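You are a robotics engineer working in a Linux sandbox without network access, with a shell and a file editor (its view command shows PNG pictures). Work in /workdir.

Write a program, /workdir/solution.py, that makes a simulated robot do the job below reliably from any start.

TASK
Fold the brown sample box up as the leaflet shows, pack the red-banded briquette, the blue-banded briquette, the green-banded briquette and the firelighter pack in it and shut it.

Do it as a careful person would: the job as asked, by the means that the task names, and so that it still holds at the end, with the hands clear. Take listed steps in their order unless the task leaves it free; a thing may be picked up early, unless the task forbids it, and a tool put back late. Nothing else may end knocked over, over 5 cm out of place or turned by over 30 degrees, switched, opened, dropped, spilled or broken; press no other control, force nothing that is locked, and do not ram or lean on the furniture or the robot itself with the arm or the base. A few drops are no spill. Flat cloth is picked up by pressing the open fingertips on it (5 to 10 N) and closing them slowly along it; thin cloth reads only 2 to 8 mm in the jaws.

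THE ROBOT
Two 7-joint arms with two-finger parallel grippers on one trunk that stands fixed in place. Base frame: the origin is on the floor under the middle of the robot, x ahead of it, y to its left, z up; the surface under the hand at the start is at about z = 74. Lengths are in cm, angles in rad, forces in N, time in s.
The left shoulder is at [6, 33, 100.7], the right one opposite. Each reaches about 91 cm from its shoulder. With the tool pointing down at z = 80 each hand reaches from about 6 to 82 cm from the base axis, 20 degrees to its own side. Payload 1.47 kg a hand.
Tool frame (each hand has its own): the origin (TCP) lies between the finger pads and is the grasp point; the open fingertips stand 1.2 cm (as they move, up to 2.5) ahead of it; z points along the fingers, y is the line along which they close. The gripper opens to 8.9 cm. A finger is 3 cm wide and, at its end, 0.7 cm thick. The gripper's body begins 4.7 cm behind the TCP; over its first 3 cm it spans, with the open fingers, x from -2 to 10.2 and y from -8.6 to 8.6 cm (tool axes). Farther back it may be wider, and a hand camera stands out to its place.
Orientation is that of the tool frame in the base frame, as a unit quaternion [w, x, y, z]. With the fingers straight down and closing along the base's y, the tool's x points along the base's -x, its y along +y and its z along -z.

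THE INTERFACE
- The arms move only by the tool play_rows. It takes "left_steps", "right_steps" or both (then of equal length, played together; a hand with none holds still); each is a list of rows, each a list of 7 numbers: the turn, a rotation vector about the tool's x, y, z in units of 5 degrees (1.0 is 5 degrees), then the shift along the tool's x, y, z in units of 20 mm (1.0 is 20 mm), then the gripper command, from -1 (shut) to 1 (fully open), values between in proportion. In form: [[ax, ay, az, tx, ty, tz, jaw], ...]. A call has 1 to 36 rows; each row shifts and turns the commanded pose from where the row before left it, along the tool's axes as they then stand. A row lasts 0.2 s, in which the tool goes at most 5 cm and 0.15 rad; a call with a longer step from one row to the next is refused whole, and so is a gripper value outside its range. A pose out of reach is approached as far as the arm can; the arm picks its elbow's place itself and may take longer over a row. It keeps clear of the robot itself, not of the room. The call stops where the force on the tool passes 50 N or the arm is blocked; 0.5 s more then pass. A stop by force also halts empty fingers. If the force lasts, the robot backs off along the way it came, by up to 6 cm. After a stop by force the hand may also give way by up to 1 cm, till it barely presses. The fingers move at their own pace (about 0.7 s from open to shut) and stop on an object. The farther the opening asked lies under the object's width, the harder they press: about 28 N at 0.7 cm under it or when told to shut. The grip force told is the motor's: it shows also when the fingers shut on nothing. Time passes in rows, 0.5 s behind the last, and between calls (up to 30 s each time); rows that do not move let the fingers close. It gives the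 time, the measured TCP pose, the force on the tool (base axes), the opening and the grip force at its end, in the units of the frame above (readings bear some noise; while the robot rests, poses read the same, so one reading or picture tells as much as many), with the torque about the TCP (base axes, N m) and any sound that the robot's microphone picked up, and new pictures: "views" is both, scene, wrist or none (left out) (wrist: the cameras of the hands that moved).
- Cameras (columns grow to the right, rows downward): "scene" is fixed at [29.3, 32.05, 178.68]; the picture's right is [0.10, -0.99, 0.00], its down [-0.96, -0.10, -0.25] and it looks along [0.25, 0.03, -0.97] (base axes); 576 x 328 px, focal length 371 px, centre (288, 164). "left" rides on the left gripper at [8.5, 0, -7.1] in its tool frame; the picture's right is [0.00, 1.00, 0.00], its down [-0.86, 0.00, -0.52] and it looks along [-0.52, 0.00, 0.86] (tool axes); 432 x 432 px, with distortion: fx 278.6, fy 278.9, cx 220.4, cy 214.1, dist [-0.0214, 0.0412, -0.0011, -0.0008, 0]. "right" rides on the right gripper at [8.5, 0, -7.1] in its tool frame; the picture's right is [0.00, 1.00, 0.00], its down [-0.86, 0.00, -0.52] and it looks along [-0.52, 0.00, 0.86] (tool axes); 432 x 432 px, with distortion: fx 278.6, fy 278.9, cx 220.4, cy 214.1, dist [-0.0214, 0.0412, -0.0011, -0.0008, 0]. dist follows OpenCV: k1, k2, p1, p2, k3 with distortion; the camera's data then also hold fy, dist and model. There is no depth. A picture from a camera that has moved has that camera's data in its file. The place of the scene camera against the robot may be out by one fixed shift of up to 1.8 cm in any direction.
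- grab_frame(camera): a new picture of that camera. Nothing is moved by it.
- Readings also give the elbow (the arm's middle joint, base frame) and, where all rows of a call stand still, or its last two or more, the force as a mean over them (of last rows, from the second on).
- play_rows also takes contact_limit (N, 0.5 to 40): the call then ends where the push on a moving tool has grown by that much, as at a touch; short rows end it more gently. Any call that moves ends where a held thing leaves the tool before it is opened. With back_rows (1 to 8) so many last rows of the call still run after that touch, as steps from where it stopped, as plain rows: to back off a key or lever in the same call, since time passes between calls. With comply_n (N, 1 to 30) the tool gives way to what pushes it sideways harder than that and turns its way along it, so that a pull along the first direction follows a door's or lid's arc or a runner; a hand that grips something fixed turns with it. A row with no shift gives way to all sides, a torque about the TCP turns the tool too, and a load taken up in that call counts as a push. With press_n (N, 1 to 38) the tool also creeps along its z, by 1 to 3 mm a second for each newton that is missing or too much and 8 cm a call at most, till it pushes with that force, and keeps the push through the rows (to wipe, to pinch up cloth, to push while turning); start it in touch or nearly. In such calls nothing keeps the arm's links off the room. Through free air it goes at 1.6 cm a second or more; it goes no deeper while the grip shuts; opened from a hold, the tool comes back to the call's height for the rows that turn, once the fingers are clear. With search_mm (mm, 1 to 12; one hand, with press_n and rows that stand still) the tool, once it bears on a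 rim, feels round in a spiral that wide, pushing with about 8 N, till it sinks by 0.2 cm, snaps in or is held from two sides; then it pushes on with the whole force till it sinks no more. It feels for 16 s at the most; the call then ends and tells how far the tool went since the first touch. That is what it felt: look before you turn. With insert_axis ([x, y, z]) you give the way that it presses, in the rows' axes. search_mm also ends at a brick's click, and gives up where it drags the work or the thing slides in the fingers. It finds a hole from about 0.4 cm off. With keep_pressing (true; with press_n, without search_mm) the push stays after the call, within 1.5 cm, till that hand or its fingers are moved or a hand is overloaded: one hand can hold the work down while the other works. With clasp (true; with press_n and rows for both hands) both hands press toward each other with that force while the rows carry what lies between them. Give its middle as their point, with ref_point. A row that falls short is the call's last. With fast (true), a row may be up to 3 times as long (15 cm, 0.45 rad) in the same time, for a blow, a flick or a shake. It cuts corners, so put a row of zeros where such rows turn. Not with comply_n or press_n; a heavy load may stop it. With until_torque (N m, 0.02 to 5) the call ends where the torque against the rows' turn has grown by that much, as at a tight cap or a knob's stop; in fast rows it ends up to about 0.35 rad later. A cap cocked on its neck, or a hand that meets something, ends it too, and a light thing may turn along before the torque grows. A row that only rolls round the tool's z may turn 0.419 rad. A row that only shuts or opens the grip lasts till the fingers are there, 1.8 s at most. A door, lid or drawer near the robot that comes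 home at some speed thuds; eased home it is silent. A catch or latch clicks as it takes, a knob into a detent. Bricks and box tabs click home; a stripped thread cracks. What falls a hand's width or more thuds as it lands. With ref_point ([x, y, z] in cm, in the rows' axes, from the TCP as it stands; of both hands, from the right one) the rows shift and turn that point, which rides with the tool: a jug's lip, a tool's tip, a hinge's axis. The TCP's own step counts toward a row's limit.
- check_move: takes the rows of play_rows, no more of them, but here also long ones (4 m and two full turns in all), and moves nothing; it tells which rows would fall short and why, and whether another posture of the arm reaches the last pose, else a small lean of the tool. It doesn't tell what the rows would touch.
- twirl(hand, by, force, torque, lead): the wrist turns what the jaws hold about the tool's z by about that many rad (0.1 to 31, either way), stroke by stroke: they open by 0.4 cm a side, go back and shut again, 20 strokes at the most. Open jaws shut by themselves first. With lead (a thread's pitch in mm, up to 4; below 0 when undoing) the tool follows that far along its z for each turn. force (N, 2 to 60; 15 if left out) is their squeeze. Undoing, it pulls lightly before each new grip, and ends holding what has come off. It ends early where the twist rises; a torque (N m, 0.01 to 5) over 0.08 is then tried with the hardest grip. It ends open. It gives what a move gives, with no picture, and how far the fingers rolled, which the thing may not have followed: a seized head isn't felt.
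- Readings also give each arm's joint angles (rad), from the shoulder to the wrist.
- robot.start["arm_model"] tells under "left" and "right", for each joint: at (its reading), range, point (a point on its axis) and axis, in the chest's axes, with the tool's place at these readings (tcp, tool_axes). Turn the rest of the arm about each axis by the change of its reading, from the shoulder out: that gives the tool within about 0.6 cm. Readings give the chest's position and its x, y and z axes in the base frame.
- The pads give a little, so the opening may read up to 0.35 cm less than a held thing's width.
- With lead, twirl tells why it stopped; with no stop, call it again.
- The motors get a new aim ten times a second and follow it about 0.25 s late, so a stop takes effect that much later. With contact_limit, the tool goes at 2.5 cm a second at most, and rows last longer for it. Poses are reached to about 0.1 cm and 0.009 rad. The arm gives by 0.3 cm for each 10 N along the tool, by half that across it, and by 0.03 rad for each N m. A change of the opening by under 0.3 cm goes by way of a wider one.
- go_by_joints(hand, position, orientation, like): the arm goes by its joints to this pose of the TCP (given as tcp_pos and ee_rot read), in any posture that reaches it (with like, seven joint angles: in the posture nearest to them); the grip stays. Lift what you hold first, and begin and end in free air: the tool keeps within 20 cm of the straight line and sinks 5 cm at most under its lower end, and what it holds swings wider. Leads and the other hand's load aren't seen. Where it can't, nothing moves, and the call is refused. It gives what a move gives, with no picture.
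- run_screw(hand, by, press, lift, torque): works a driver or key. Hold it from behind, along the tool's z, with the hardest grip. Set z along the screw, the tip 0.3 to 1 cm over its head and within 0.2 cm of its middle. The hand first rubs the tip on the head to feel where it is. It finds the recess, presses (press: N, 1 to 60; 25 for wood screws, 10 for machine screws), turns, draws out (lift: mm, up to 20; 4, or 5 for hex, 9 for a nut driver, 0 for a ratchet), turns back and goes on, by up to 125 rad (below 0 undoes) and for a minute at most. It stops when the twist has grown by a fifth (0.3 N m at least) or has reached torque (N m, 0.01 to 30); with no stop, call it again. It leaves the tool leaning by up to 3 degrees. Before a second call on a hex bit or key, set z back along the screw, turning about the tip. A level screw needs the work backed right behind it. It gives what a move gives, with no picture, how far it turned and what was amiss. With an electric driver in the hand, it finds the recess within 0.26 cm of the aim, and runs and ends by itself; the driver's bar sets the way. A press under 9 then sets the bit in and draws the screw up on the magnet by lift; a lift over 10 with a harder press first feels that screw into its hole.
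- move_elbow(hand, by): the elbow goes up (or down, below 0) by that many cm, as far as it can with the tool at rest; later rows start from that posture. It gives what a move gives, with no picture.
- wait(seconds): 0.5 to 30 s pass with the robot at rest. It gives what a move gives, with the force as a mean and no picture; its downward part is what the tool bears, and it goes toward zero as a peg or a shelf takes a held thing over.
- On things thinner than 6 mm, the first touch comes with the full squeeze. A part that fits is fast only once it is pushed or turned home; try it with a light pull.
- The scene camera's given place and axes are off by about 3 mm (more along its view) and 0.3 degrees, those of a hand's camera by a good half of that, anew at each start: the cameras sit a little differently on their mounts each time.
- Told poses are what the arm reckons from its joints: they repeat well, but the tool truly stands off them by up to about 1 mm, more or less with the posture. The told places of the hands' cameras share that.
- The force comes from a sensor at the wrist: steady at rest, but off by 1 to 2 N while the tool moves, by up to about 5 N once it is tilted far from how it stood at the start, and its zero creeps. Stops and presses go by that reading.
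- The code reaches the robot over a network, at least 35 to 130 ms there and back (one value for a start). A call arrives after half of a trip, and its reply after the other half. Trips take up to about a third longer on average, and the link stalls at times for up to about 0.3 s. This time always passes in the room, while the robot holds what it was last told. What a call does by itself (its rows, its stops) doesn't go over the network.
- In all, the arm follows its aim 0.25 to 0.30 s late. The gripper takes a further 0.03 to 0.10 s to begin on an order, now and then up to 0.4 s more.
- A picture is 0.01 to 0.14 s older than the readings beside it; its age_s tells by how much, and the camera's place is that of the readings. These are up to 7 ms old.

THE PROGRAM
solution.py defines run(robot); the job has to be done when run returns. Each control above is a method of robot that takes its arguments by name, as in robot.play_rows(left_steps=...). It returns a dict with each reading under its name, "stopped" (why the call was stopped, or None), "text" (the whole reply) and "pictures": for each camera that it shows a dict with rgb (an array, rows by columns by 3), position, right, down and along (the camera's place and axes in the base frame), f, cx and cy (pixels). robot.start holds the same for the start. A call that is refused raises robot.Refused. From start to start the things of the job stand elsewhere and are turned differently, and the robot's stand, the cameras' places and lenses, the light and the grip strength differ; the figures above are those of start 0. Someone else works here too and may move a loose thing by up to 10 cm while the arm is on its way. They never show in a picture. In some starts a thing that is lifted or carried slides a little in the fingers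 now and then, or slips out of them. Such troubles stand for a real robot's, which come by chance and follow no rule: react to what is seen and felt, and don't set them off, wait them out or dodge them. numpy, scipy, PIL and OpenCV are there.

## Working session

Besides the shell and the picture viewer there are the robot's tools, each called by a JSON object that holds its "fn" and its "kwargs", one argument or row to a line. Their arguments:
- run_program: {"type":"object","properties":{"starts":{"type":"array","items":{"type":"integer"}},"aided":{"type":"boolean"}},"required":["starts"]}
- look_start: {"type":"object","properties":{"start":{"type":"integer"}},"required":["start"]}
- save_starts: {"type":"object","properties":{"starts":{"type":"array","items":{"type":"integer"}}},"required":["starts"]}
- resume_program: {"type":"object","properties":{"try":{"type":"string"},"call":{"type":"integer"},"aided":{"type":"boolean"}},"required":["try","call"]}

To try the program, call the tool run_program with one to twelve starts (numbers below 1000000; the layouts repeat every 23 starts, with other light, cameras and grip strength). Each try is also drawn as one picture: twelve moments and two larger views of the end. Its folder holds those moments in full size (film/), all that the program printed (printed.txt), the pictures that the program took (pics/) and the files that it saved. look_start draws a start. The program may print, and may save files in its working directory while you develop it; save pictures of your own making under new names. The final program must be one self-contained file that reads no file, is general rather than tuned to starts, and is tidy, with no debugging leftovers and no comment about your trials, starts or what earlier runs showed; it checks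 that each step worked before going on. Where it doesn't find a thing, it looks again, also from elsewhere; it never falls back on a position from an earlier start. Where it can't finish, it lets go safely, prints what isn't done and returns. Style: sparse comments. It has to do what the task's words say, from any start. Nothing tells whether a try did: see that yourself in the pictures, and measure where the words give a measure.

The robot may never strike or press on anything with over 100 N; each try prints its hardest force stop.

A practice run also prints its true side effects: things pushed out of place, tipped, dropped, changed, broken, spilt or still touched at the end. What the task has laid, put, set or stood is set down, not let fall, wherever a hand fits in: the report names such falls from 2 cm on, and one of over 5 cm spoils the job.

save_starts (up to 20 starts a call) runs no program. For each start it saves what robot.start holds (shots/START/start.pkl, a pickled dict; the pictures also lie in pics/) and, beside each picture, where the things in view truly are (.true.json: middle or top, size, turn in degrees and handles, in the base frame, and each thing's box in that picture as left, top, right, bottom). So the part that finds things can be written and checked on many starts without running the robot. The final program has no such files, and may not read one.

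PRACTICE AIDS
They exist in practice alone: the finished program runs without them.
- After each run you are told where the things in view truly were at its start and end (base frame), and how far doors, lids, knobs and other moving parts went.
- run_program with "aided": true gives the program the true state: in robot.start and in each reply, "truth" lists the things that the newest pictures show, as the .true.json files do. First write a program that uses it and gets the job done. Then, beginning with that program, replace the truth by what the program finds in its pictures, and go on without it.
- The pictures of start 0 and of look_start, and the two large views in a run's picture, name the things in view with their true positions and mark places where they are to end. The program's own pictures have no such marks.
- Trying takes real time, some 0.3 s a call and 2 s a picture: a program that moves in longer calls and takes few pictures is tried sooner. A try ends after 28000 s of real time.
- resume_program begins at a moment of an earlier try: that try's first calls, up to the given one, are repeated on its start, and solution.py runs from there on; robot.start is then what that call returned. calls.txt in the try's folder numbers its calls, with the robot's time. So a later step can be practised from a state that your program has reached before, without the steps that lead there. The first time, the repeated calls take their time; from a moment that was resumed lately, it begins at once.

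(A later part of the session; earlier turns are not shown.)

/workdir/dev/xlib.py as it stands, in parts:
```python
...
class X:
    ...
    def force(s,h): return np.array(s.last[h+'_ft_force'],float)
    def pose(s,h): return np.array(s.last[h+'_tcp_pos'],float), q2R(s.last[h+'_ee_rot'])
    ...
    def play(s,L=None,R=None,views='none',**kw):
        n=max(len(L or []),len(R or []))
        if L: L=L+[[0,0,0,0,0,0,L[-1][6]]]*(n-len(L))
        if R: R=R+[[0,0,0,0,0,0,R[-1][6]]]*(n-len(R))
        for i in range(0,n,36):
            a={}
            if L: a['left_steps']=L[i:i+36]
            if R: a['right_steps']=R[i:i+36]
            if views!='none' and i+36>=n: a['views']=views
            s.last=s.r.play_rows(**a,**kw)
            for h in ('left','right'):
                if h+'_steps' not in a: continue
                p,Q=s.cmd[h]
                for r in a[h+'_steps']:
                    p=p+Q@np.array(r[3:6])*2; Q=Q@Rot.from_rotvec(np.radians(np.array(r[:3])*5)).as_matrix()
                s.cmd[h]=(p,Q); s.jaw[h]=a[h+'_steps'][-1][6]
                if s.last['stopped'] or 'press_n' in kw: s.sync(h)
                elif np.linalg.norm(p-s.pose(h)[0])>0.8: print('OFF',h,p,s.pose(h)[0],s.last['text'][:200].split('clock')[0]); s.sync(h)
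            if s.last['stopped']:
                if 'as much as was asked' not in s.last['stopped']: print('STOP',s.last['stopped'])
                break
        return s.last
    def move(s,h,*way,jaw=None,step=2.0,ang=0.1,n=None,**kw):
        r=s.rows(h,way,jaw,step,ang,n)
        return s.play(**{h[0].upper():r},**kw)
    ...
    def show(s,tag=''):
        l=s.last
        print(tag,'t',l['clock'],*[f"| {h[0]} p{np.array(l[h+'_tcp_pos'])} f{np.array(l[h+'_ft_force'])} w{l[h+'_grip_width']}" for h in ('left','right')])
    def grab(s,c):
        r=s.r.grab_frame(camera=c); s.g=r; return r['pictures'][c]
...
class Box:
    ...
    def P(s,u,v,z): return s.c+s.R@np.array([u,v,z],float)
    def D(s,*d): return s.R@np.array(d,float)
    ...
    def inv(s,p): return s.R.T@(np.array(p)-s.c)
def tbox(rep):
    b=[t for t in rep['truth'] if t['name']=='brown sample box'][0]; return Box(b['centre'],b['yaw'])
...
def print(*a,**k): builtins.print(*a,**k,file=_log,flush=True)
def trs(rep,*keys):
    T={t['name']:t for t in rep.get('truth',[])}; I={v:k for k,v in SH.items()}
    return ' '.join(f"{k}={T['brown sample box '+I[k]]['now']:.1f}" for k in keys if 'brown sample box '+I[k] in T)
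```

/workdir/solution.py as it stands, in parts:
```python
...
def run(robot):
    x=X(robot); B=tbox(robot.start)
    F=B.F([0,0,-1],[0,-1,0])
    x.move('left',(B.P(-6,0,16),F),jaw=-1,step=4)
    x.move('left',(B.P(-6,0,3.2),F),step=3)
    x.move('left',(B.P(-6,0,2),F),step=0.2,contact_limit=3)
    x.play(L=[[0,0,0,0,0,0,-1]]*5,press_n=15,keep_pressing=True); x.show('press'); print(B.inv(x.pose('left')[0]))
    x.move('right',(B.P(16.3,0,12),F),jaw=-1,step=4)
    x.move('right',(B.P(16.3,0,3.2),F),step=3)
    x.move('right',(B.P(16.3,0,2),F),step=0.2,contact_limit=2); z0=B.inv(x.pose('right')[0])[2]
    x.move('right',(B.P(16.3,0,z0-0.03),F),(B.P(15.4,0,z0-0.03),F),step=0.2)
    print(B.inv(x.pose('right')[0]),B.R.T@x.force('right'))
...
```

```bash
cd /workdir; head -12 runs/007_start0/calls.txt; cat > dev/e5.py <<'E'
def run(robot):
    x=X(robot); B=tbox(robot.start)
    F=B.F([0,0,-1],[0,-1,0]); B=Box([54.4,17.7],-95)
    p=B.inv(x.pose('right')[0]); z0=p[2]; print(p)
    x.move('right',(B.P(16.3,0,z0-0.03),F),(B.P(15.1,0,z0-0.03),F),step=0.2)
    print(B.inv(x.pose('right')[0]),B.R.T@x.force('right'))
    L=4.92; u0=15.1
    def C(t):
        a=np.radians(t); d=0.8*np.clip((t-30)/40,0,1); e=0.45*np.clip((t-20)/30,0,1)
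        if t<=90: return B.P(u0+e-L+L*np.cos(a)+0.15*np.sin(a),0,z0+L*np.sin(a)-d+0.15*(1-np.cos(a)))
        return B.P(u0+e-L+(L-.8)*np.cos(a)+0.15*np.sin(a),0,z0+(L-.8)*np.sin(a)+0.15*(1-np.cos(a)))
    def go(t0,t1):
        x.move('right',*[(C(t),F) for t in np.linspace(t0,t1,int(abs(t1-t0)/5)+2)[1:]]+[(C(t1),F)]*3)
        print(t1,B.inv(x.pose('right')[0]),B.R.T@x.force('right'),trs(x.last,'RS','RFE','RBE'))
        return float(trs(x.last,'RS')[3:])
    t=0
    for t1 in (5,10,20,30,40,60,80,90):
        if go(t,t1)<t1/4: return
        t=t1
    for tm in (90,110,130,150,170):
        if tm>90: go(90,tm); go(tm,90)
        x.move('right',(C(90)+B.D(5,0,0),F)); print(f'released from {tm}',trs(x.last,'RS','RFE','RBE'))
        x.last=robot.wait(seconds=4); print('4 s',trs(x.last,'RS','RFE','RBE'))
        x.move('right',(C(90)+B.D(5,0,-3),F),(C(90)+B.D(2,0,-1),F),(C(90),F),step=1); print(trs(x.last,'RS'))
    x.move('right',(C(90)+B.D(5,0,10),F)); x.grab('scene')
    x.last=robot.wait(seconds=25); print('25 s',trs(x.last,'RS','RFE','RBE'))
E
cat dev/xlib.py dev/e5.py > solution.py
```

```text
1 3.7 s play_rows
2 6.1 s play_rows
3 7.6 s play_rows
4 9.2 s play_rows
5 10.8 s play_rows
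6 12.0 s play_rows
7 14.0 s play_rows
8 15.8 s play_rows
9 17.4 s play_rows
10 19.1 s play_rows
11 20.9 s play_rows
12 22.7 s play_rows
```

{"fn": "resume_program", "kwargs": {
  "try": "007_start0",
  "call": 7,
  "aided": true
}}

```text
start 0: the program ran to its end; ended at 21 s after 4 calls; force stops 0; side effects: sample box is still touched; picture: runs/008_start0/film.png
truly, at the start (base frame, cm): brown sample box middle [54.4, 17.7, 74.1], turned -95.0 degrees; red-banded briquette middle [46.5, 36.4, 75.7], turned -24.0 degrees; brown sample box inside top [54.5, 17.6, 74.3], turned -95.0 degrees; blue-banded briquette middle [53.5, 46.6, 75.7], turned -35.0 degrees; green-banded briquette middle [66.3, 36.1, 75.7], turned -9.0 degrees; firelighter pack middle [70.2, 46.2, 75.3], turned -40.0 degrees; brown sample box right front ear middle [43.3, 6.0, 74.1], turned to -0.0 degrees (shut 90.0, open 0.0); brown sample box right side middle [53.2, 5.1, 74.1], turned to 0.0 degrees (shut 90.0, open 0.0); brown sample box front wall middle [44.5, 18.5, 74.1], turned to -0.0 degrees (shut 90.0, open 0.0); brown sample box wall top middle [41.7, 18.8, 74.1], turned to -0.0 degrees (shut 90.0, open 0.0); brown sample box inner wall middle [39.0, 19.0, 74.1], turned to -0.0 degrees (shut 90.0, open 0.0); brown sample box right back ear middle [63.0, 4.2, 74.1], turned to 0.0 degrees (shut 90.0, open 0.0); brown sample box back wall middle [64.2, 16.8, 74.1], turned to -0.0 degrees (shut 90.0, open 0.0); brown sample box left front ear middle [45.5, 31.1, 74.1], turned to -0.0 degrees (shut 90.0, open 0.0); brown sample box right lid wing middle [72.8, 4.4, 74.1], turned to 0.0 degrees (shut 90.0, open 0.0); brown sample box left side middle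 [55.5, 30.2, 74.1], turned to 0.0 degrees (shut 90.0, open 0.0)
truly, at the end (base frame, cm): brown sample box middle [54.5, 17.8, 74.1], turned -95.0 degrees; red-banded briquette middle [46.5, 36.4, 75.7], turned -24.0 degrees; brown sample box inside top [54.7, 17.8, 74.3], turned -95.0 degrees; blue-banded briquette middle [53.5, 46.6, 75.7], turned -35.0 degrees; green-banded briquette middle [66.3, 36.1, 75.7], turned -9.0 degrees; firelighter pack middle [70.2, 46.2, 75.3], turned -40.0 degrees; brown sample box right side middle [53.4, 5.2, 74.1], turned to 0.0 degrees (shut 90.0, open 0.0); brown sample box left side middle [55.7, 30.3, 74.2], turned to 0.1 degrees (shut 90.0, open 0.0); brown sample box right back ear middle [63.2, 4.3, 74.2], turned to 0.0 degrees (shut 90.0, open 0.0); brown sample box right front ear middle [43.5, 6.1, 74.2], turned to 0.0 degrees (shut 90.0, open 0.0); brown sample box front wall middle [44.7, 18.7, 74.2], turned to 0.0 degrees (shut 90.0, open 0.0); brown sample box back wall middle [64.4, 16.9, 74.1], turned to 0.0 degrees (shut 90.0, open 0.0); brown sample box left back ear middle [65.5, 29.4, 74.2], turned to 0.1 degrees (shut 90.0, open 0.0); brown sample box left front ear middle [45.7, 31.2, 74.2], turned to 0.0 degrees (shut 90.0, open 0.0); brown sample box wall top middle [41.9, 18.9, 74.2], turned to -0.0 degrees (shut 90.0, open 0.0); brown sample box inner wall middle [39.2, 19.2, 74.2], turned to -0.0 degrees (shut 90.0, open 0.0)
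truly, parts that move: brown sample box right front ear turns from 90 (shut) to 0 (open) degrees: -0 at the start, -0 to -0 on the way, 0 at the end; brown sample box right side turns from 90 (shut) to 0 (open) degrees: 0 at the start, 0 to 6.2 on the way, 0 at the end; brown sample box front wall turns from 90 (shut) to 0 (open) degrees: -0 at the start, -0 to -0 on the way, 0 at the end; brown sample box wall top turns from 90 (shut) to 0 (open) degrees: -0 at the start, -0 to -0 on the way, -0 at the end; brown sample box inner wall turns from 90 (shut) to 0 (open) degrees: -0 at the start, -0 to -0 on the way, -0 at the end; brown sample box right back ear turns from 90 (shut) to 0 (open) degrees: 0 at the start, 0 to 0 on the way, 0 at the end; brown sample box back wall turns from 90 (shut) to 0 (open) degrees: -0 at the start, -0 to -0 on the way, 0 at the end; brown sample box left front ear turns from 90 (shut) to 0 (open) degrees: -0 at the start, -0 to -0 on the way, 0 at the end
```

```bash
cd /workdir; cat $(ls -d runs/* | tail -1)/log.txt | cut -c1-150
```

```text
[16.33 -0.05  2.44]
[15.53  0.18  2.43] [ 7.76 -1.53  4.6 ]
5 [15.52  0.17  2.61] [ 5.34  0.97 -0.7 ] RS=2.2 RFE=0.0 RBE=0.0
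10 [15.49  0.18  2.94] [ 5.2   1.36 -1.4 ] RS=6.2 RFE=0.0 RBE=0.0
20 [14.82  0.02  4.1 ] [-0.09 -0.11 -0.2 ] RS=0.0 RFE=0.0 RBE=0.0
```

```bash
cd /workdir; cat > dev/e5.py <<'E'
def run(robot):
    x=X(robot); B=Box([54.4,17.7],-95)
    F=B.F([0,0,-1],[0,-1,0])
    x.play(L=[[0,0,0,0,0,0,-1]]*8,press_n=32,keep_pressing=True); x.show('press')
    p=B.inv(x.pose('right')[0]); z0=p[2]; print(p)
    u0=14.6
    x.move('right',(B.P(16.3,0,z0-0.03),F),(B.P(u0,0,z0-0.03),F),step=0.2)
    print(B.inv(x.pose('right')[0]),B.R.T@x.force('right'))
    L=4.92
    def C(t):
        a=np.radians(t); d=0.8*np.clip((t-40)/40,0,1); e=(15.55-u0)*np.clip((t-20)/40,0,1)
        if t<=90: return B.P(u0+e-L+L*np.cos(a)+0.15*np.sin(a),0,z0+L*np.sin(a)-d+0.15*(1-np.cos(a)))
        return B.P(u0+e-L+(L-.8)*np.cos(a)+0.15*np.sin(a),0,z0+(L-.8)*np.sin(a)+0.15*(1-np.cos(a)))
    def go(t0,t1):
        x.move('right',*[(C(t),F) for t in np.linspace(t0,t1,int(abs(t1-t0)/5)+2)[1:]]+[(C(t1),F)]*2)
        print(t1,B.inv(x.pose('right')[0]),B.R.T@x.force('right'),B.R.T@x.force('left'),trs(x.last,'RS','RFE','RBE'))
        return float(trs(x.last,'RS')[3:])
    t=0
    for t1 in (5,10,14,18,22,26,30,40,50,60,70,80,90):
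        if go(t,t1)<t1/4 and t1>5: return
        t=t1
    for tm in (90,110,130,150,170):
        if tm>90: go(90,tm); go(tm,90)
        x.move('right',(C(90)+B.D(5,0,0),F)); print(f'released from {tm}',trs(x.last,'RS','RFE','RBE'))
        x.last=robot.wait(seconds=4); print('4 s',trs(x.last,'RS','RFE','RBE'))
        x.move('right',(C(90)+B.D(5,0,-3),F),(C(90)+B.D(2,0,-1),F),(C(90),F),step=1); print(trs(x.last,'RS'))
    x.move('right',(C(90)+B.D(5,0,10),F)); x.grab('scene')
    x.last=robot.wait(seconds=25); print('25 s',trs(x.last,'RS','RFE','RBE'))
E
cat dev/xlib.py dev/e5.py > solution.py
```

```text
(no output)
```

{"fn": "resume_program", "kwargs": {
  "try": "007_start0",
  "call": 7,
  "aided": true
}}

```text
start 0: the program ran to its end; ended at 22 s after 4 calls; force stops 0; side effects: sample box is still touched; picture: runs/009_start0/film.png
truly, at the start (base frame, cm): brown sample box middle [54.4, 17.7, 74.1], turned -95.0 degrees; red-banded briquette middle [46.5, 36.4, 75.7], turned -24.0 degrees; brown sample box inside top [54.5, 17.6, 74.3], turned -95.0 degrees; blue-banded briquette middle [53.5, 46.6, 75.7], turned -35.0 degrees; green-banded briquette middle [66.3, 36.1, 75.7], turned -9.0 degrees; firelighter pack middle [70.2, 46.2, 75.3], turned -40.0 degrees; brown sample box right front ear middle [43.3, 6.0, 74.1], turned to -0.0 degrees (shut 90.0, open 0.0); brown sample box right side middle [53.2, 5.1, 74.1], turned to 0.0 degrees (shut 90.0, open 0.0); brown sample box front wall middle [44.5, 18.5, 74.1], turned to -0.0 degrees (shut 90.0, open 0.0); brown sample box wall top middle [41.7, 18.8, 74.1], turned to -0.0 degrees (shut 90.0, open 0.0); brown sample box inner wall middle [39.0, 19.0, 74.1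], turned to -0.0 degrees (shut 90.0, open 0.0); brown sample box right back ear middle [63.0, 4.2, 74.1], turned to 0.0 degrees (shut 90.0, open 0.0); brown sample box back wall middle [64.2, 16.8, 74.1], turned to -0.0 degrees (shut 90.0, open 0.0); brown sample box left front ear middle [45.5, 31.1, 74.1], turned to -0.0 degrees (shut 90.0, open 0.0); brown sample box right lid wing middle [72.8, 4.4, 74.1], turned to 0.0 degrees (shut 90.0, open 0.0); brown sample box left side middle [55.5, 30.2, 74.1], turned to 0.0 degrees (shut 90.0, open 0.0)
truly, at the end (base frame, cm): brown sample box middle [54.5, 17.7, 74.1], turned -95.0 degrees; red-banded briquette middle [46.5, 36.4, 75.7], turned -24.0 degrees; brown sample box inside top [54.7, 17.6, 74.3], turned -95.0 degrees; blue-banded briquette middle [53.5, 46.6, 75.7], turned -35.0 degrees; green-banded briquette middle [66.3, 36.1, 75.7], turned -9.0 degrees; firelighter pack middle [70.2, 46.2, 75.3], turned -40.0 degrees; brown sample box right side middle [53.4, 5.1, 74.2], turned to 0.0 degrees (shut 90.0, open 0.0); brown sample box left side middle [55.6, 30.2, 74.1], turned to 0.1 degrees (shut 90.0, open 0.0); brown sample box right front ear middle [43.4, 6.0, 74.2], turned to 0.0 degrees (shut 90.0, open 0.0); brown sample box right back ear middle [63.2, 4.2, 74.2], turned to 0.1 degrees (shut 90.0, open 0.0); brown sample box front wall middle [44.7, 18.5, 74.2], turned to 0.0 degrees (shut 90.0, open 0.0); brown sample box back wall middle [64.4, 16.8, 74.1], turned to 0.1 degrees (shut 90.0, open 0.0); brown sample box left back ear middle [65.4, 29.3, 74.2], turned to 0.1 degrees (shut 90.0, open 0.0); brown sample box left front ear middle [45.7, 31.1, 74.2], turned to 0.0 degrees (shut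 90.0, open 0.0); brown sample box wall top middle [41.9, 18.8, 74.2], turned to -0.0 degrees (shut 90.0, open 0.0); brown sample box inner wall middle [39.2, 19.0, 74.2], turned to -0.0 degrees (shut 90.0, open 0.0)
truly, parts that move: brown sample box right front ear turns from 90 (shut) to 0 (open) degrees: -0 at the start, -0 to -0 on the way, 0 at the end; brown sample box right side turns from 90 (shut) to 0 (open) degrees: 0 at the start, 0 to 0 on the way, 0 at the end; brown sample box front wall turns from 90 (shut) to 0 (open) degrees: -0 at the start, -0 to -0 on the way, 0 at the end; brown sample box wall top turns from 90 (shut) to 0 (open) degrees: -0 at the start, -0 to -0 on the way, -0 at the end; brown sample box inner wall turns from 90 (shut) to 0 (open) degrees: -0 at the start, -0 to -0 on the way, -0 at the end; brown sample box right back ear turns from 90 (shut) to 0 (open) degrees: 0 at the start, 0 to 0.1 on the way, 0.1 at the end; brown sample box back wall turns from 90 (shut) to 0 (open) degrees: -0 at the start, -0 to 0.1 on the way, 0.1 at the end; brown sample box left front ear turns from 90 (shut) to 0 (open) degrees: -0 at the start, -0 to -0 on the way, 0 at the end
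```

```bash
cd /workdir; cat $(ls -d runs/* | tail -1)/log.txt | cut -c1-150
```

```text
press t 16.2 | l p[55.1  23.63 76.79] f[-12.    0.4  30.8] w0.0 | r p[52.9   1.43 76.48] f[-0.2  0.  -0.2] w0.0
[16.34 -0.08  2.48]
[14.65  0.12  2.74] [1.86 0.56 3.4 ]
5 [14.57 -0.02  2.93] [ 0.01 -0.1  -0.2 ] [  0.98 -11.16  30.6 ] RS=0.0 RFE=0.0 RBE=0.1
10 [14.59 -0.05  3.3 ] [-0.02  0.2  -0.2 ] [  1.06 -10.95  30.3 ] RS=0.0 RFE=0.0 RBE=0.1
```

```bash
cd /workdir; cat > dev/e5.py <<'E'
def run(robot):
    x=X(robot); B=Box([54.4,17.7],-95)
    s=np.sin; c=np.cos; r=np.radians
    x.play(L=[[0,0,0,0,0,0,-1]]*8,press_n=32,keep_pressing=True); x.show('press')
    Fa=lambda a:B.F([-s(r(a)),0,-c(r(a))],[0,-1,0])
    F=Fa(6); sg=np.sign(F[:,1]@B.D(1,0,0)); tip=np.array([0,sg*4.45,1.2])
    W=lambda u,z,a=6:(B.P(u,0,z)-Fa(a)@tip,Fa(a))
    def at(): p,R=x.pose('right'); return B.inv(p+R@tip)
    x.move('right',(B.P(16.3,0,6),None))
    x.move('right',W(15.8,2),jaw=1,n=6); x.move('right',W(15.8,.5))
    x.move('right',W(15.8,-.5),step=0.15,contact_limit=2); z0=at()[2]
    u0=14.1
    x.move('right',W(15.8,z0-.1),W(u0,z0-.05),step=0.2)
    print(at(),B.R.T@x.force('right'))
    L=4.92
    def C(t):
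        a=np.radians(t); d=0.8*np.clip((t-40)/40,0,1); e=(15.0-u0)*np.clip((t-20)/40,0,1)
        if t<=90: return (u0+e-L+L*np.cos(a)+0.15*np.sin(a),z0+L*np.sin(a)-d+0.15*(1-np.cos(a)))
        return (u0+e-L+(L-.8)*np.cos(a)+0.15*np.sin(a),z0+(L-.8)*np.sin(a)+0.15*(1-np.cos(a)))
    def go(t0,t1):
        x.move('right',*[W(*C(t)) for t in np.linspace(t0,t1,int(abs(t1-t0)/5)+2)[1:]]+[W(*C(t1))]*2)
        print(t1,at(),B.R.T@x.force('right'),B.R.T@x.force('left'),trs(x.last,'RS','RFE','RBE'))
        return float(trs(x.last,'RS')[3:])
    t=0
    for t1 in (5,10,14,18,22,26,30,40,50,60,70,80,90):
        if go(t,t1)<t1/4 and t1>5: return
        t=t1
    u,z=C(90)
    for tm in (90,110,130,150):
        if tm>90: go(90,tm); go(tm,90)
        x.move('right',W(u+4,z)); print(f'released from {tm}',trs(x.last,'RS','RFE','RBE'))
        x.last=robot.wait(seconds=4); print('4 s',trs(x.last,'RS','RFE','RBE'))
        x.move('right',W(u+5,z-3),W(u+2,z-1),W(u,z),step=1); print(trs(x.last,'RS'))
    x.move('right',W(u+4,z),W(u+4,z+10)); x.grab('scene')
    x.last=robot.wait(seconds=25); print('25 s',trs(x.last,'RS','RFE','RBE'))
E
sed -i 's/B.P(-6,0/B.P(-6,0/' dev/e5.py; cat dev/xlib.py dev/e5.py > solution.py
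```

```text
(no output)
```

{"fn": "resume_program", "kwargs": {
  "try": "007_start0",
  "call": 7,
  "aided": true
}}

```text
start 0: the program ran to its end; ended at 28 s after 8 calls; force stops 1, the hardest at 50 N; side effects: sample box is still touched; picture: runs/010_start0/film.png
truly, at the start (base frame, cm): brown sample box middle [54.4, 17.7, 74.1], turned -95.0 degrees; red-banded briquette middle [46.5, 36.4, 75.7], turned -24.0 degrees; brown sample box inside top [54.5, 17.6, 74.3], turned -95.0 degrees; blue-banded briquette middle [53.5, 46.6, 75.7], turned -35.0 degrees; green-banded briquette middle [66.3, 36.1, 75.7], turned -9.0 degrees; firelighter pack middle [70.2, 46.2, 75.3], turned -40.0 degrees; brown sample box right front ear middle [43.3, 6.0, 74.1], turned to -0.0 degrees (shut 90.0, open 0.0); brown sample box right side middle [53.2, 5.1, 74.1], turned to 0.0 degrees (shut 90.0, open 0.0); brown sample box front wall middle [44.5, 18.5, 74.1], turned to -0.0 degrees (shut 90.0, open 0.0); brown sample box wall top middle [41.7, 18.8, 74.1], turned to -0.0 degrees (shut 90.0, open 0.0); brown sample box inner wall middle [39.0, 19.0, 74.1], turned to -0.0 degrees (shut 90.0, open 0.0); brown sample box right back ear middle [63.0, 4.2, 74.1], turned to 0.0 degrees (shut 90.0, open 0.0); brown sample box back wall middle [64.2, 16.8, 74.1], turned to -0.0 degrees (shut 90.0, open 0.0); brown sample box left front ear middle [45.5, 31.1, 74.1], turned to -0.0 degrees (shut 90.0, open 0.0); brown sample box right lid wing middle [72.8, 4.4, 74.1], turned to 0.0 degrees (shut 90.0, open 0.0); brown sample box left side middle [55.5, 30.2, 74.1], turned to 0.0 degrees (shut 90.0, open 0.0)
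truly, at the end (base frame, cm): brown sample box middle [54.8, 18.4, 74.1], turned -95.0 degrees; red-banded briquette middle [46.5, 36.5, 75.7], turned -22.0 degrees; brown sample box inside top [55.0, 18.4, 74.3], turned -95.0 degrees; blue-banded briquette middle [53.5, 46.6, 75.7], turned -35.0 degrees; green-banded briquette middle [66.3, 36.1, 75.7], turned -9.0 degrees; firelighter pack middle [70.2, 46.2, 75.3], turned -40.0 degrees; brown sample box right side middle [53.6, 5.9, 74.1], turned to -0.0 degrees (shut 90.0, open 0.0); brown sample box left side middle [56.0, 31.0, 74.2], turned to 0.1 degrees (shut 90.0, open 0.0); brown sample box right back ear middle [63.4, 4.9, 74.2], turned to 0.1 degrees (shut 90.0, open 0.0); brown sample box right front ear middle [43.7, 6.8, 74.2], turned to 0.0 degrees (shut 90.0, open 0.0); brown sample box front wall middle [45.0, 19.4, 74.2], turned to 0.1 degrees (shut 90.0, open 0.0); brown sample box back wall middle [64.6, 17.5, 74.2], turned to 0.1 degrees (shut 90.0, open 0.0); brown sample box left back ear middle [65.8, 30.0, 74.2], turned to 0.1 degrees (shut 90.0, open 0.0); brown sample box left front ear middle [46.1, 31.9, 74.2], turned to 0.1 degrees (shut 90.0, open 0.0); brown sample box wall top middle [42.2, 19.6, 74.2], turned to 0.0 degrees (shut 90.0, open 0.0); brown sample box inner wall middle [39.5, 19.9, 74.2], turned to -0.0 degrees (shut 90.0, open 0.0)
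truly, parts that move: brown sample box right front ear turns from 90 (shut) to 0 (open) degrees: -0 at the start, -0 to -0 on the way, 0 at the end; brown sample box right side turns from 90 (shut) to 0 (open) degrees: 0 at the start, 0 to 1.9 on the way, -0 at the end; brown sample box front wall turns from 90 (shut) to 0 (open) degrees: -0 at the start, -0 to 0.1 on the way, 0.1 at the end; brown sample box wall top turns from 90 (shut) to 0 (open) degrees: -0 at the start, -0 to -0 on the way, 0 at the end; brown sample box inner wall turns from 90 (shut) to 0 (open) degrees: -0 at the start, -0 to -0 on the way, -0 at the end; brown sample box right back ear turns from 90 (shut) to 0 (open) degrees: 0 at the start, 0 to 0.1 on the way, 0.1 at the end; brown sample box back wall turns from 90 (shut) to 0 (open) degrees: -0 at the start, -0 to 0.1 on the way, 0.1 at the end; brown sample box left front ear turns from 90 (shut) to 0 (open) degrees: -0 at the start, -0 to 0.1 on the way, 0.1 at the end
```

```bash
cd /workdir; cat $(ls -d runs/* | tail -1)/log.txt | cut -c1-150
```

```text
press t 16.2 | l p[55.1  23.63 76.79] f[-12.    0.4  30.8] w0.0 | r p[52.9   1.43 76.48] f[-0.2  0.  -0.2] w0.0
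[14.88  0.23  0.06] [11.9  -1.77  4.1 ]
OFF right [53.55  7.94 76.2 ] [53.74  7.21 75.83] 
5 [14.83  0.23  0.24] [11.22  0.28 -0.4 ] [-1.17 -7.33 30.2 ] RS=1.9 RFE=0.0 RBE=0.1
STOP stopped in row 3 (left hand): the force on the tool passed its limit at 50 N (the readings are from after the stop); the commanded pose is now th
10 [14.63  0.21  0.56] [0.18 0.22 0.  ] [ 0.57 -0.75  2.8 ] RS=-0.0 RFE=0.0 RBE=0.1
```

```bash
cd /workdir; sed -i 's/s.pose(h)\[0\])>0.8:/s.pose(h)[0])>0.8+0.08*np.linalg.norm(s.force(h)):/' dev/xlib.py; sed -i 's/press_n=32/press_n=26/; s/u0=14.1/u0=14.2/' dev/e5.py; cat dev/xlib.py dev/e5.py > solution.py
```

```text
(no output)
```

{"fn": "resume_program", "kwargs": {
  "try": "007_start0",
  "call": 7,
  "aided": true
}}

```text
start 0: the program ran to its end; ended at 34 s after 12 calls; force stops 0; side effects: sample box is still touched; picture: runs/011_start0/film.png
truly, at the start (base frame, cm): brown sample box middle [54.4, 17.7, 74.1], turned -95.0 degrees; red-banded briquette middle [46.5, 36.4, 75.7], turned -24.0 degrees; brown sample box inside top [54.5, 17.6, 74.3], turned -95.0 degrees; blue-banded briquette middle [53.5, 46.6, 75.7], turned -35.0 degrees; green-banded briquette middle [66.3, 36.1, 75.7], turned -9.0 degrees; firelighter pack middle [70.2, 46.2, 75.3], turned -40.0 degrees; brown sample box right front ear middle [43.3, 6.0, 74.1], turned to -0.0 degrees (shut 90.0, open 0.0); brown sample box right side middle [53.2, 5.1, 74.1], turned to 0.0 degrees (shut 90.0, open 0.0); brown sample box front wall middle [44.5, 18.5, 74.1], turned to -0.0 degrees (shut 90.0, open 0.0); brown sample box wall top middle [41.7, 18.8, 74.1], turned to -0.0 degrees (shut 90.0, open 0.0); brown sample box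 inner wall middle [39.0, 19.0, 74.1], turned to -0.0 degrees (shut 90.0, open 0.0); brown sample box right back ear middle [63.0, 4.2, 74.1], turned to 0.0 degrees (shut 90.0, open 0.0); brown sample box back wall middle [64.2, 16.8, 74.1], turned to -0.0 degrees (shut 90.0, open 0.0); brown sample box left front ear middle [45.5, 31.1, 74.1], turned to -0.0 degrees (shut 90.0, open 0.0); brown sample box right lid wing middle [72.8, 4.4, 74.1], turned to 0.0 degrees (shut 90.0, open 0.0); brown sample box left side middle [55.5, 30.2, 74.1], turned to 0.0 degrees (shut 90.0, open 0.0)
truly, at the end (base frame, cm): brown sample box middle [54.7, 17.8, 74.1], turned -95.0 degrees; red-banded briquette middle [46.5, 36.4, 75.7], turned -24.0 degrees; brown sample box inside top [54.9, 17.8, 74.3], turned -95.0 degrees; blue-banded briquette middle [53.5, 46.6, 75.7], turned -35.0 degrees; green-banded briquette middle [66.3, 36.1, 75.7], turned -9.0 degrees; firelighter pack middle [70.2, 46.2, 75.3], turned -40.0 degrees; brown sample box right side middle [53.6, 5.3, 74.2], turned to 2.2 degrees (shut 90.0, open 0.0); brown sample box left side middle [55.8, 30.4, 74.1], turned to 0.1 degrees (shut 90.0, open 0.0); brown sample box right front ear middle [43.6, 6.2, 74.2], turned to 0.0 degrees (shut 90.0, open 0.0); brown sample box right back ear middle [63.4, 4.4, 74.2], turned to 0.1 degrees (shut 90.0, open 0.0); brown sample box front wall middle [44.9, 18.7, 74.2], turned to 0.0 degrees (shut 90.0, open 0.0); brown sample box back wall middle [64.5, 17.0, 74.1], turned to 0.1 degrees (shut 90.0, open 0.0); brown sample box left back ear middle [65.6, 29.5, 74.2], turned to 0.1 degrees (shut 90.0, open 0.0); brown sample box left front ear middle [45.9, 31.3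, 74.2], turned to 0.0 degrees (shut 90.0, open 0.0); brown sample box wall top middle [42.1, 19.0, 74.2], turned to -0.0 degrees (shut 90.0, open 0.0); brown sample box inner wall middle [39.4, 19.2, 74.2], turned to -0.0 degrees (shut 90.0, open 0.0)
truly, parts that move: brown sample box right front ear turns from 90 (shut) to 0 (open) degrees: -0 at the start, -0 to -0 on the way, 0 at the end; brown sample box right side turns from 90 (shut) to 0 (open) degrees: 0 at the start, 0 to 18.1 on the way, 2.2 at the end; brown sample box front wall turns from 90 (shut) to 0 (open) degrees: -0 at the start, -0 to -0 on the way, 0 at the end; brown sample box wall top turns from 90 (shut) to 0 (open) degrees: -0 at the start, -0 to -0 on the way, -0 at the end; brown sample box inner wall turns from 90 (shut) to 0 (open) degrees: -0 at the start, -0 to -0 on the way, -0 at the end; brown sample box right back ear turns from 90 (shut) to 0 (open) degrees: 0 at the start, 0 to 0.1 on the way, 0.1 at the end; brown sample box back wall turns from 90 (shut) to 0 (open) degrees: -0 at the start, -0 to 0.1 on the way, 0.1 at the end; brown sample box left front ear turns from 90 (shut) to 0 (open) degrees: -0 at the start, -0 to -0 on the way, 0 at the end
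```

```bash
cd /workdir; cat $(ls -d runs/* | tail -1)/log.txt | cut -c1-150
```

```text
press t 16.2 | l p[55.09 23.63 76.8 ] f[-9.   0.3 24. ] w0.0 | r p[52.91  1.44 76.47] f[-0.2  0.  -0.2] w0.0
[14.89  0.22  0.06] [10.7  -0.67  4.1 ]
5 [14.83  0.24  0.23] [10.01  0.37 -0.5 ] [-1.15 -6.32 26.  ] RS=2.1 RFE=0.0 RBE=0.1
10 [14.81  0.26  0.62] [ 9.5   0.43 -1.  ] [-1.05 -6.32 26.  ] RS=6.6 RFE=0.0 RBE=0.1
14 [14.75  0.26  0.95] [ 9.18  0.6  -1.3 ] [-1.18 -6.03 26.  ] RS=10.5 RFE=0.0 RBE=0.1
18 [14.67  0.26  1.27] [ 9.28  0.61 -1.2 ] [-1.31 -5.74 25.9 ] RS=14.5 RFE=0.0 RBE=0.1
22 [14.53  0.22  1.62] [ 8.31  1.43 -1.7 ] [-1.31 -5.74 26.  ] RS=18.1 RFE=0.0 RBE=0.1
26 [13.81  0.03  2.26] [-0.09 -0.11 -0.1 ] [-1.12 -5.52 25.7 ] RS=2.2 RFE=0.0 RBE=0.1
```

```bash
cd /workdir; cat > dev/e5.py <<'E'
def run(robot):
    x=X(robot); B=Box([54.4,17.7],-95)
    s=np.sin; c=np.cos; r=np.radians
    x.play(L=[[0,0,0,0,0,0,-1]]*8,press_n=28,keep_pressing=True); x.show('press')
    Fa=lambda a:B.F([-s(r(a)),0,-c(r(a))],[0,-1,0])
    F=Fa(4); sg=np.sign(F[:,1]@B.D(1,0,0)); tip=np.array([0,sg*4.45,1.2])
    W=lambda u,z,a=4:(B.P(u,0,z)-Fa(a)@tip,Fa(a))
    def at(): p,R=x.pose('right'); return B.inv(p+R@tip)
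    x.move('right',(B.P(16.3,0,6),None))
    x.move('right',W(15.8,2),jaw=1,n=6); x.move('right',W(15.8,.5))
    x.move('right',W(15.8,-.5),step=0.15,contact_limit=2); z0=at()[2]
    x.move('right',W(15.8,z0-.1),W(14.1,z0-.05),step=0.2)
    print(at(),B.R.T@x.force('right')); u0=at()[0]
    L=4.92
    def C(t):
        a=r(t); N=13; T=min(t*0.25,4.5)
        return (u0-L+L*c(a)-0.062*(N*c(a)+T*s(a)),z0+0.05+L*s(a)+0.035*(T*c(a)-N*s(a))+0.25*min(t/5,1))
    def D(t):
        a=r(t); return (10.15+3.9*c(a)+0.15*s(a),z0+0.15+3.9*s(a)-0.15*c(a))
    def go(t0,t1,C):
        x.move('right',*[W(*C(t)) for t in np.linspace(t0,t1,int(abs(t1-t0)/5)+2)[1:]]+[W(*C(t1))]*2)
        f=B.R.T@x.force('right'); th=float(trs(x.last,'RS')[3:]); a=r(th)
        print(t1,at(),f,'N %.1f T %.1f'%(f[0]*c(a)+f[2]*s(a),f[0]*s(a)-f[2]*c(a)),trs(x.last,'RS','RFE','RBE'))
        return th
    t=0
    for t1 in (5,10,15,20,25,30,35,40,45):
        if go(t,t1,C)<t1/2 and t1>5: return
        t=t1
    u,z=C(45); x.move('right',W(u+2,z),W(16,z-1),W(16,0.3)); print('released',trs(x.last,'RS'))
    x.move('right',W(14.5,0.5),W(13,1.8),W(11.5,3),W(*D(90)),step=.7); print(trs(x.last,'RS'))
    u,z=D(90)
    for tm in (90,110,130,150):
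        if tm>90: go(90,tm,D); go(tm,90,D)
        else: go(89,90,D)
        x.move('right',W(u+4,z)); print(f'released from {tm}',trs(x.last,'RS','RFE','RBE'))
        x.last=robot.wait(seconds=4); print('4 s',trs(x.last,'RS','RFE','RBE'))
        x.move('right',W(u+4,z-2),W(u+2,z-1),W(u,z),step=1); print(trs(x.last,'RS'))
    x.move('right',W(u+4,z),W(u+4,z+10)); x.grab('scene')
    x.last=robot.wait(seconds=25); print('25 s',trs(x.last,'RS','RFE','RBE'))
E
cat dev/xlib.py dev/e5.py > solution.py
```

```text
(no output)
```

{"fn": "resume_program", "kwargs": {
  "try": "007_start0",
  "call": 7,
  "aided": true
}}

```text
start 0: the program ran to its end; ended at 120 s after 39 calls; force stops 0; side effects: sample box is still touched; picture: runs/012_start0/film.png
truly, at the start (base frame, cm): brown sample box middle [54.4, 17.7, 74.1], turned -95.0 degrees; red-banded briquette middle [46.5, 36.4, 75.7], turned -24.0 degrees; brown sample box inside top [54.5, 17.6, 74.3], turned -95.0 degrees; blue-banded briquette middle [53.5, 46.6, 75.7], turned -35.0 degrees; green-banded briquette middle [66.3, 36.1, 75.7], turned -9.0 degrees; firelighter pack middle [70.2, 46.2, 75.3], turned -40.0 degrees; brown sample box right front ear middle [43.3, 6.0, 74.1], turned to -0.0 degrees (shut 90.0, open 0.0); brown sample box right side middle [53.2, 5.1, 74.1], turned to 0.0 degrees (shut 90.0, open 0.0); brown sample box front wall middle [44.5, 18.5, 74.1], turned to -0.0 degrees (shut 90.0, open 0.0); brown sample box wall top middle [41.7, 18.8, 74.1], turned to -0.0 degrees (shut 90.0, open 0.0); brown sample box inner wall middle [39.0, 19.0, 74.1], turned to -0.0 degrees (shut 90.0, open 0.0); brown sample box right back ear middle [63.0, 4.2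, 74.1], turned to 0.0 degrees (shut 90.0, open 0.0); brown sample box back wall middle [64.2, 16.8, 74.1], turned to -0.0 degrees (shut 90.0, open 0.0); brown sample box left front ear middle [45.5, 31.1, 74.1], turned to -0.0 degrees (shut 90.0, open 0.0); brown sample box right lid wing middle [72.8, 4.4, 74.1], turned to 0.0 degrees (shut 90.0, open 0.0); brown sample box left side middle [55.5, 30.2, 74.1], turned to 0.0 degrees (shut 90.0, open 0.0)
truly, at the end (base frame, cm): brown sample box middle [55.3, 18.5, 74.1], turned -94.0 degrees; red-banded briquette middle [46.5, 36.6, 75.7], turned -21.0 degrees; brown sample box inside top [55.5, 18.5, 74.3], turned -94.0 degrees; blue-banded briquette middle [53.5, 46.6, 75.7], turned -35.0 degrees; green-banded briquette middle [66.3, 36.1, 75.7], turned -9.0 degrees; firelighter pack middle [70.2, 46.2, 75.3], turned -40.0 degrees; brown sample box left side middle [56.2, 31.1, 74.2], turned to 0.1 degrees (shut 90.0, open 0.0); brown sample box front wall middle [45.5, 19.2, 74.2], turned to 0.0 degrees (shut 90.0, open 0.0); brown sample box back wall middle [65.2, 17.8, 74.1], turned to 0.1 degrees (shut 90.0, open 0.0); brown sample box left back ear middle [66.0, 30.4, 74.2], turned to 0.1 degrees (shut 90.0, open 0.0); brown sample box left front ear middle [46.2, 31.7, 74.2], turned to 0.0 degrees (shut 90.0, open 0.0); brown sample box right side middle [54.6, 7.0, 76.2], turned to 55.5 degrees (shut 90.0, open 0.0); brown sample box wall top middle [42.7, 19.3, 74.2], turned to -0.0 degrees (shut 90.0, open 0.0); brown sample box inner wall middle [40.0, 19.5, 74.2], turned to -0.0 degrees (shut 90.0, open 0.0); brown sample box right front ear middle [44.6, 7.7, 76.2], turned to -0.0 degrees (shut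 90.0, open 0.0); brown sample box right back ear middle [64.4, 6.3, 76.2], turned to 0.0 degrees (shut 90.0, open 0.0)
truly, parts that move: brown sample box right front ear turns from 90 (shut) to 0 (open) degrees: -0 at the start, -0 to -0 on the way, -0 at the end; brown sample box right side turns from 90 (shut) to 0 (open) degrees: 0 at the start, 0 to 103.5 on the way, 55.5 at the end; brown sample box front wall turns from 90 (shut) to 0 (open) degrees: -0 at the start, -0 to -0 on the way, 0 at the end; brown sample box wall top turns from 90 (shut) to 0 (open) degrees: -0 at the start, -0 to -0 on the way, -0 at the end; brown sample box inner wall turns from 90 (shut) to 0 (open) degrees: -0 at the start, -0 to -0 on the way, -0 at the end; brown sample box right back ear turns from 90 (shut) to 0 (open) degrees: 0 at the start, 0 to 0 on the way, 0 at the end; brown sample box back wall turns from 90 (shut) to 0 (open) degrees: -0 at the start, -0 to 0.1 on the way, 0.1 at the end; brown sample box left front ear turns from 90 (shut) to 0 (open) degrees: -0 at the start, -0 to -0 on the way, 0 at the end
```

```bash
cd /workdir; cat $(ls -d runs/* | tail -1)/log.txt | cut -c1-150
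```

```text
press t 16.2 | l p[55.09 23.63 76.79] f[-11.    0.3  28.5] w0.0 | r p[52.91  1.43 76.47] f[-0.2  0.1 -0.2] w0.0
[14.89  0.18  0.06] [11.77 -1.38  4.1 ]
5 [14.83  0.2   0.48] [10.39  0.61 -0.4 ] N 10.3 T 1.3 RS=5.1 RFE=-0.0 RBE=0.0
10 [14.76  0.2   0.86] [ 9.47  0.73 -1.2 ] N 9.1 T 2.8 RS=9.9 RFE=-0.0 RBE=0.0
15 [14.68  0.22  1.23] [ 9.96  0.87 -1.6 ] N 9.3 T 4.0 RS=14.2 RFE=-0.0 RBE=0.0
20 [14.51  0.23  1.69] [ 9.75  1.05 -0.7 ] N 8.9 T 4.0 RS=19.9 RFE=-0.0 RBE=0.0
25 [14.31  0.21  2.15] [10.2   0.49  0.1 ] N 9.2 T 4.3 RS=25.8 RFE=-0.0 RBE=0.0
30 [14.12  0.25  2.49] [10.47 -0.29  1.4 ] N 9.8 T 4.0 RS=30.1 RFE=-0.0 RBE=0.0
35 [13.82  0.22  2.96] [9.51 0.33 1.8 ] N 8.7 T 4.2 RS=36.4 RFE=-0.0 RBE=0.0
40 [13.54  0.24  3.27] [8.56 0.85 2.4 ] N 8.0 T 3.9 RS=41.5 RFE=-0.0 RBE=0.0
45 [13.17  0.23  3.64] [7.52 1.26 2.6 ] N 7.0 T 3.8 RS=47.6 RFE=-0.0 RBE=0.0
released RS=19.9
RS=79.6
90 [10.86  0.13  3.51] [ 8.59 -0.65 -4.2 ] N -2.6 T 9.2 RS=79.7 RFE=-0.0 RBE=0.0
released from 90 RS=40.5 RFE=-0.0 RBE=0.0
4 s RS=40.4 RFE=-0.0 RBE=0.0
RS=80.1
110 [9.93 0.47 3.57] [20.86 -3.19  3.2 ] N 4.4 T 20.6 RS=86.7 RFE=-0.0 RBE=0.0
90 [10.63  0.16  3.77] [ 5.42  1.18 -2.6 ] N -1.5 T 5.8 RS=78.4 RFE=-0.0 RBE=0.0
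released from 110 RS=46.0 RFE=-0.0 RBE=0.0
4 s RS=46.0 RFE=-0.0 RBE=0.0
RS=78.5
130 [8.77 0.68 3.32] [30.69 -7.75 10.7 ] N 6.2 T 31.9 RS=98.2 RFE=-0.0 RBE=0.0
90 [10.39  0.07  3.87] [ 3.24  0.79 -1.3 ] N -0.5 T 3.5 RS=76.7 RFE=-0.0 RBE=0.0
released from 130 RS=51.7 RFE=-0.0 RBE=0.0
4 s RS=51.7 RFE=-0.0 RBE=0.0
RS=76.3
150 [8.35 0.77 3.32] [ 34.45 -10.54  13.9 ] N 5.5 T 36.7 RS=103.5 RFE=-0.0 RBE=0.0
90 [10.82  0.02  4.78] [-0.09 -0.11 -0.4 ] N -0.4 T 0.2 RS=55.5 RFE=-0.0 RBE=0.0
released from 150 RS=55.5 RFE=-0.0 RBE=0.0
4 s RS=55.5 RFE=-0.0 RBE=0.0
RS=55.5
25 s RS=55.5 RFE=-0.0 RBE=0.0
```

```bash
cd /workdir; sed -n 1,24p runs/012_start0/calls.txt | tr '\n' ';'; cat > dev/e6.py <<'E'
def run(robot):
    x=X(robot); B=tbox(robot.start); print(trs(x.last,'RS'))
    s=np.sin; c=np.cos; r=np.radians
    F=B.F([0,0,-1],[0,-1,0]); tip=np.array([0,0,2.45])
    p=x.pose('left')[0]
    x.move('left',(p+[0,0,1],None),(B.P(-9,0,3.6),F),(B.P(-9,0,3.2),F))
    x.move('left',(B.P(-9,0,2),F),step=0.2,contact_limit=3)
    x.play(L=[[0,0,0,0,0,0,-1]]*6,press_n=20,keep_pressing=True); B=tbox(x.last)
    W=lambda u,z:(B.P(u,0,z)-F@tip,F)
    def at(): p,R=x.pose('right'); return B.inv(p+R@tip)
    p=x.pose('right')[0]
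    x.move('right',(p+[0,0,4],None),W(17,4)); x.move('right',W(17,3),W(17,0.5),jaw=-1,n=4)
    def D(t):
        a=r(t); R=4.92 if t<80 else 4.0
        z=0.15+R*s(a)-0.15*c(a)-(0.9 if t<80 else 0)
        return (10.15+R*c(a)+0.15*s(a)+0.6,z)
    def go(t0,t1):
        x.move('right',*[W(*D(t)) for t in np.linspace(t0,t1,int(abs(t1-t0)/7)+2)[1:]]+[W(*D(t1))]*2)
        f=B.R.T@x.force('right'); th=float(trs(x.last,'RS')[3:]); a=r(th); p=at()
        rr=np.array([p[0]-0.6-10.15,p[2]-.15]) if th>88 else 4.92*np.array([c(a),s(a)])
        print(t1,p,f,'M %.1f'%(f[0]*rr[1]-f[2]*rr[0]),trs(x.last,'RS'))
    def seq(*a):
        for t0,t1 in zip(a,a[1:]): go(t0,t1)
    x.move('right',W(*D(20)))
    seq(20,40,60,75,100,120,100,75,60,45)
    seq(45,120,140); x.last=robot.wait(seconds=20); seq(140,140,120,100,75,60)
    seq(60,140,160,140,120,100,85,70)
    seq(70,160,178,160,140,120,100,85,70)
    # reverse
    x.move('right',W(13,7),W(6,7),W(6,4))
    for u in (8,9,10,11,12,13):
        x.move('right',W(u,4-max(0,u-11)*.7),step=.7); x.play(R=[[0,0,0,0,0,0,-1]]*2); print('rev',at(),B.R.T@x.force('right'),trs(x.last,'RS'))
        if u>=11: x.move('right',W(6,4)); print('   rest',trs(x.last,'RS'))
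    x.move('right',W(6,10))
E
cat dev/xlib.py dev/e6.py > solution.py
```

```text
1 3.7 s play_rows;2 6.1 s play_rows;3 7.6 s play_rows;4 9.2 s play_rows;5 10.8 s play_rows;6 12.0 s play_rows;7 14.0 s play_rows;8 16.2 s play_rows;9 18.0 s play_rows;10 19.9 s play_rows;11 20.7 s play_rows;12 22.3 s play_rows;13 24.9 s play_rows;14 26.4 s play_rows;15 27.8 s play_rows;16 29.2 s play_rows;17 30.6 s play_rows;18 32.1 s play_rows;19 33.5 s play_rows;20 34.9 s play_rows;21 36.3 s play_rows;22 37.8 s play_rows;23 39.2 s play_rows;24 42.3 s play_rows;
```

{"fn": "resume_program", "kwargs": {
  "try": "012_start0",
  "call": 23,
  "aided": true
}}

```text
start 0: the program ran to its end; ended at 149 s after 55 calls; force stops 0; side effects: sample box is still touched; picture: runs/013_start0/film.png
truly, at the start (base frame, cm): brown sample box middle [54.4, 17.7, 74.1], turned -95.0 degrees; red-banded briquette middle [46.5, 36.4, 75.7], turned -24.0 degrees; brown sample box inside top [54.5, 17.6, 74.3], turned -95.0 degrees; blue-banded briquette middle [53.5, 46.6, 75.7], turned -35.0 degrees; green-banded briquette middle [66.3, 36.1, 75.7], turned -9.0 degrees; firelighter pack middle [70.2, 46.2, 75.3], turned -40.0 degrees; brown sample box right front ear middle [43.3, 6.0, 74.1], turned to -0.0 degrees (shut 90.0, open 0.0); brown sample box right side middle [53.2, 5.1, 74.1], turned to 0.0 degrees (shut 90.0, open 0.0); brown sample box front wall middle [44.5, 18.5, 74.1], turned to -0.0 degrees (shut 90.0, open 0.0); brown sample box wall top middle [41.7, 18.8, 74.1], turned to -0.0 degrees (shut 90.0, open 0.0); brown sample box inner wall middle [39.0, 19.0, 74.1], turned to -0.0 degrees (shut 90.0, open 0.0); brown sample box right back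 ear middle [63.0, 4.2, 74.1], turned to 0.0 degrees (shut 90.0, open 0.0); brown sample box back wall middle [64.2, 16.8, 74.1], turned to -0.0 degrees (shut 90.0, open 0.0); brown sample box left front ear middle [45.5, 31.1, 74.1], turned to -0.0 degrees (shut 90.0, open 0.0); brown sample box right lid wing middle [72.8, 4.4, 74.1], turned to 0.0 degrees (shut 90.0, open 0.0); brown sample box left side middle [55.5, 30.2, 74.1], turned to 0.0 degrees (shut 90.0, open 0.0)
truly, at the end (base frame, cm): brown sample box middle [55.3, 19.1, 74.1], turned -95.0 degrees; red-banded briquette middle [46.6, 37.1, 75.7], turned -15.0 degrees; brown sample box inside top [55.4, 19.1, 74.3], turned -95.0 degrees; blue-banded briquette middle [53.5, 46.6, 75.7], turned -35.0 degrees; green-banded briquette middle [66.3, 36.1, 75.7], turned -9.0 degrees; firelighter pack middle [70.2, 46.2, 75.3], turned -40.0 degrees; brown sample box left side middle [56.4, 31.6, 74.2], turned to 1.3 degrees (shut 90.0, open 0.0); brown sample box right side middle [54.3, 8.0, 76.4], turned to 66.6 degrees (shut 90.0, open 0.0); brown sample box left front ear middle [46.4, 32.5, 74.2], turned to 0.0 degrees (shut 90.0, open 0.0); brown sample box left back ear middle [66.2, 30.7, 74.2], turned to 0.3 degrees (shut 90.0, open 0.0); brown sample box front wall middle [45.4, 20.0, 74.2], turned to 0.2 degrees (shut 90.0, open 0.0); brown sample box back wall middle [65.1, 18.2, 74.1], turned to 0.1 degrees (shut 90.0, open 0.0); brown sample box wall top middle [42.7, 20.2, 74.2], turned to -0.0 degrees (shut 90.0, open 0.0); brown sample box right front ear middle [44.3, 8.4, 76.2], turned to -10.1 degrees (shut 90.0, open 0.0); brown sample box right back ear middle [64.0, 6.7, 76.2], turned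 to -10.6 degrees (shut 90.0, open 0.0); brown sample box inner wall middle [39.9, 20.5, 74.2], turned to -0.0 degrees (shut 90.0, open 0.0)
truly, parts that move: brown sample box right front ear turns from 90 (shut) to 0 (open) degrees: -0 at the start, -76.8 to -0 on the way, -10.1 at the end; brown sample box right side turns from 90 (shut) to 0 (open) degrees: 0 at the start, 0 to 160.6 on the way, 66.6 at the end; brown sample box front wall turns from 90 (shut) to 0 (open) degrees: -0 at the start, -0 to 0.2 on the way, 0.2 at the end; brown sample box wall top turns from 90 (shut) to 0 (open) degrees: -0 at the start, -0 to -0 on the way, -0 at the end; brown sample box inner wall turns from 90 (shut) to 0 (open) degrees: -0 at the start, -0 to -0 on the way, -0 at the end; brown sample box right back ear turns from 90 (shut) to 0 (open) degrees: 0 at the start, -76.7 to 0 on the way, -10.6 at the end; brown sample box back wall turns from 90 (shut) to 0 (open) degrees: -0 at the start, -0 to 0.8 on the way, 0.1 at the end; brown sample box left front ear turns from 90 (shut) to 0 (open) degrees: -0 at the start, -0 to -0 on the way, 0 at the end
```

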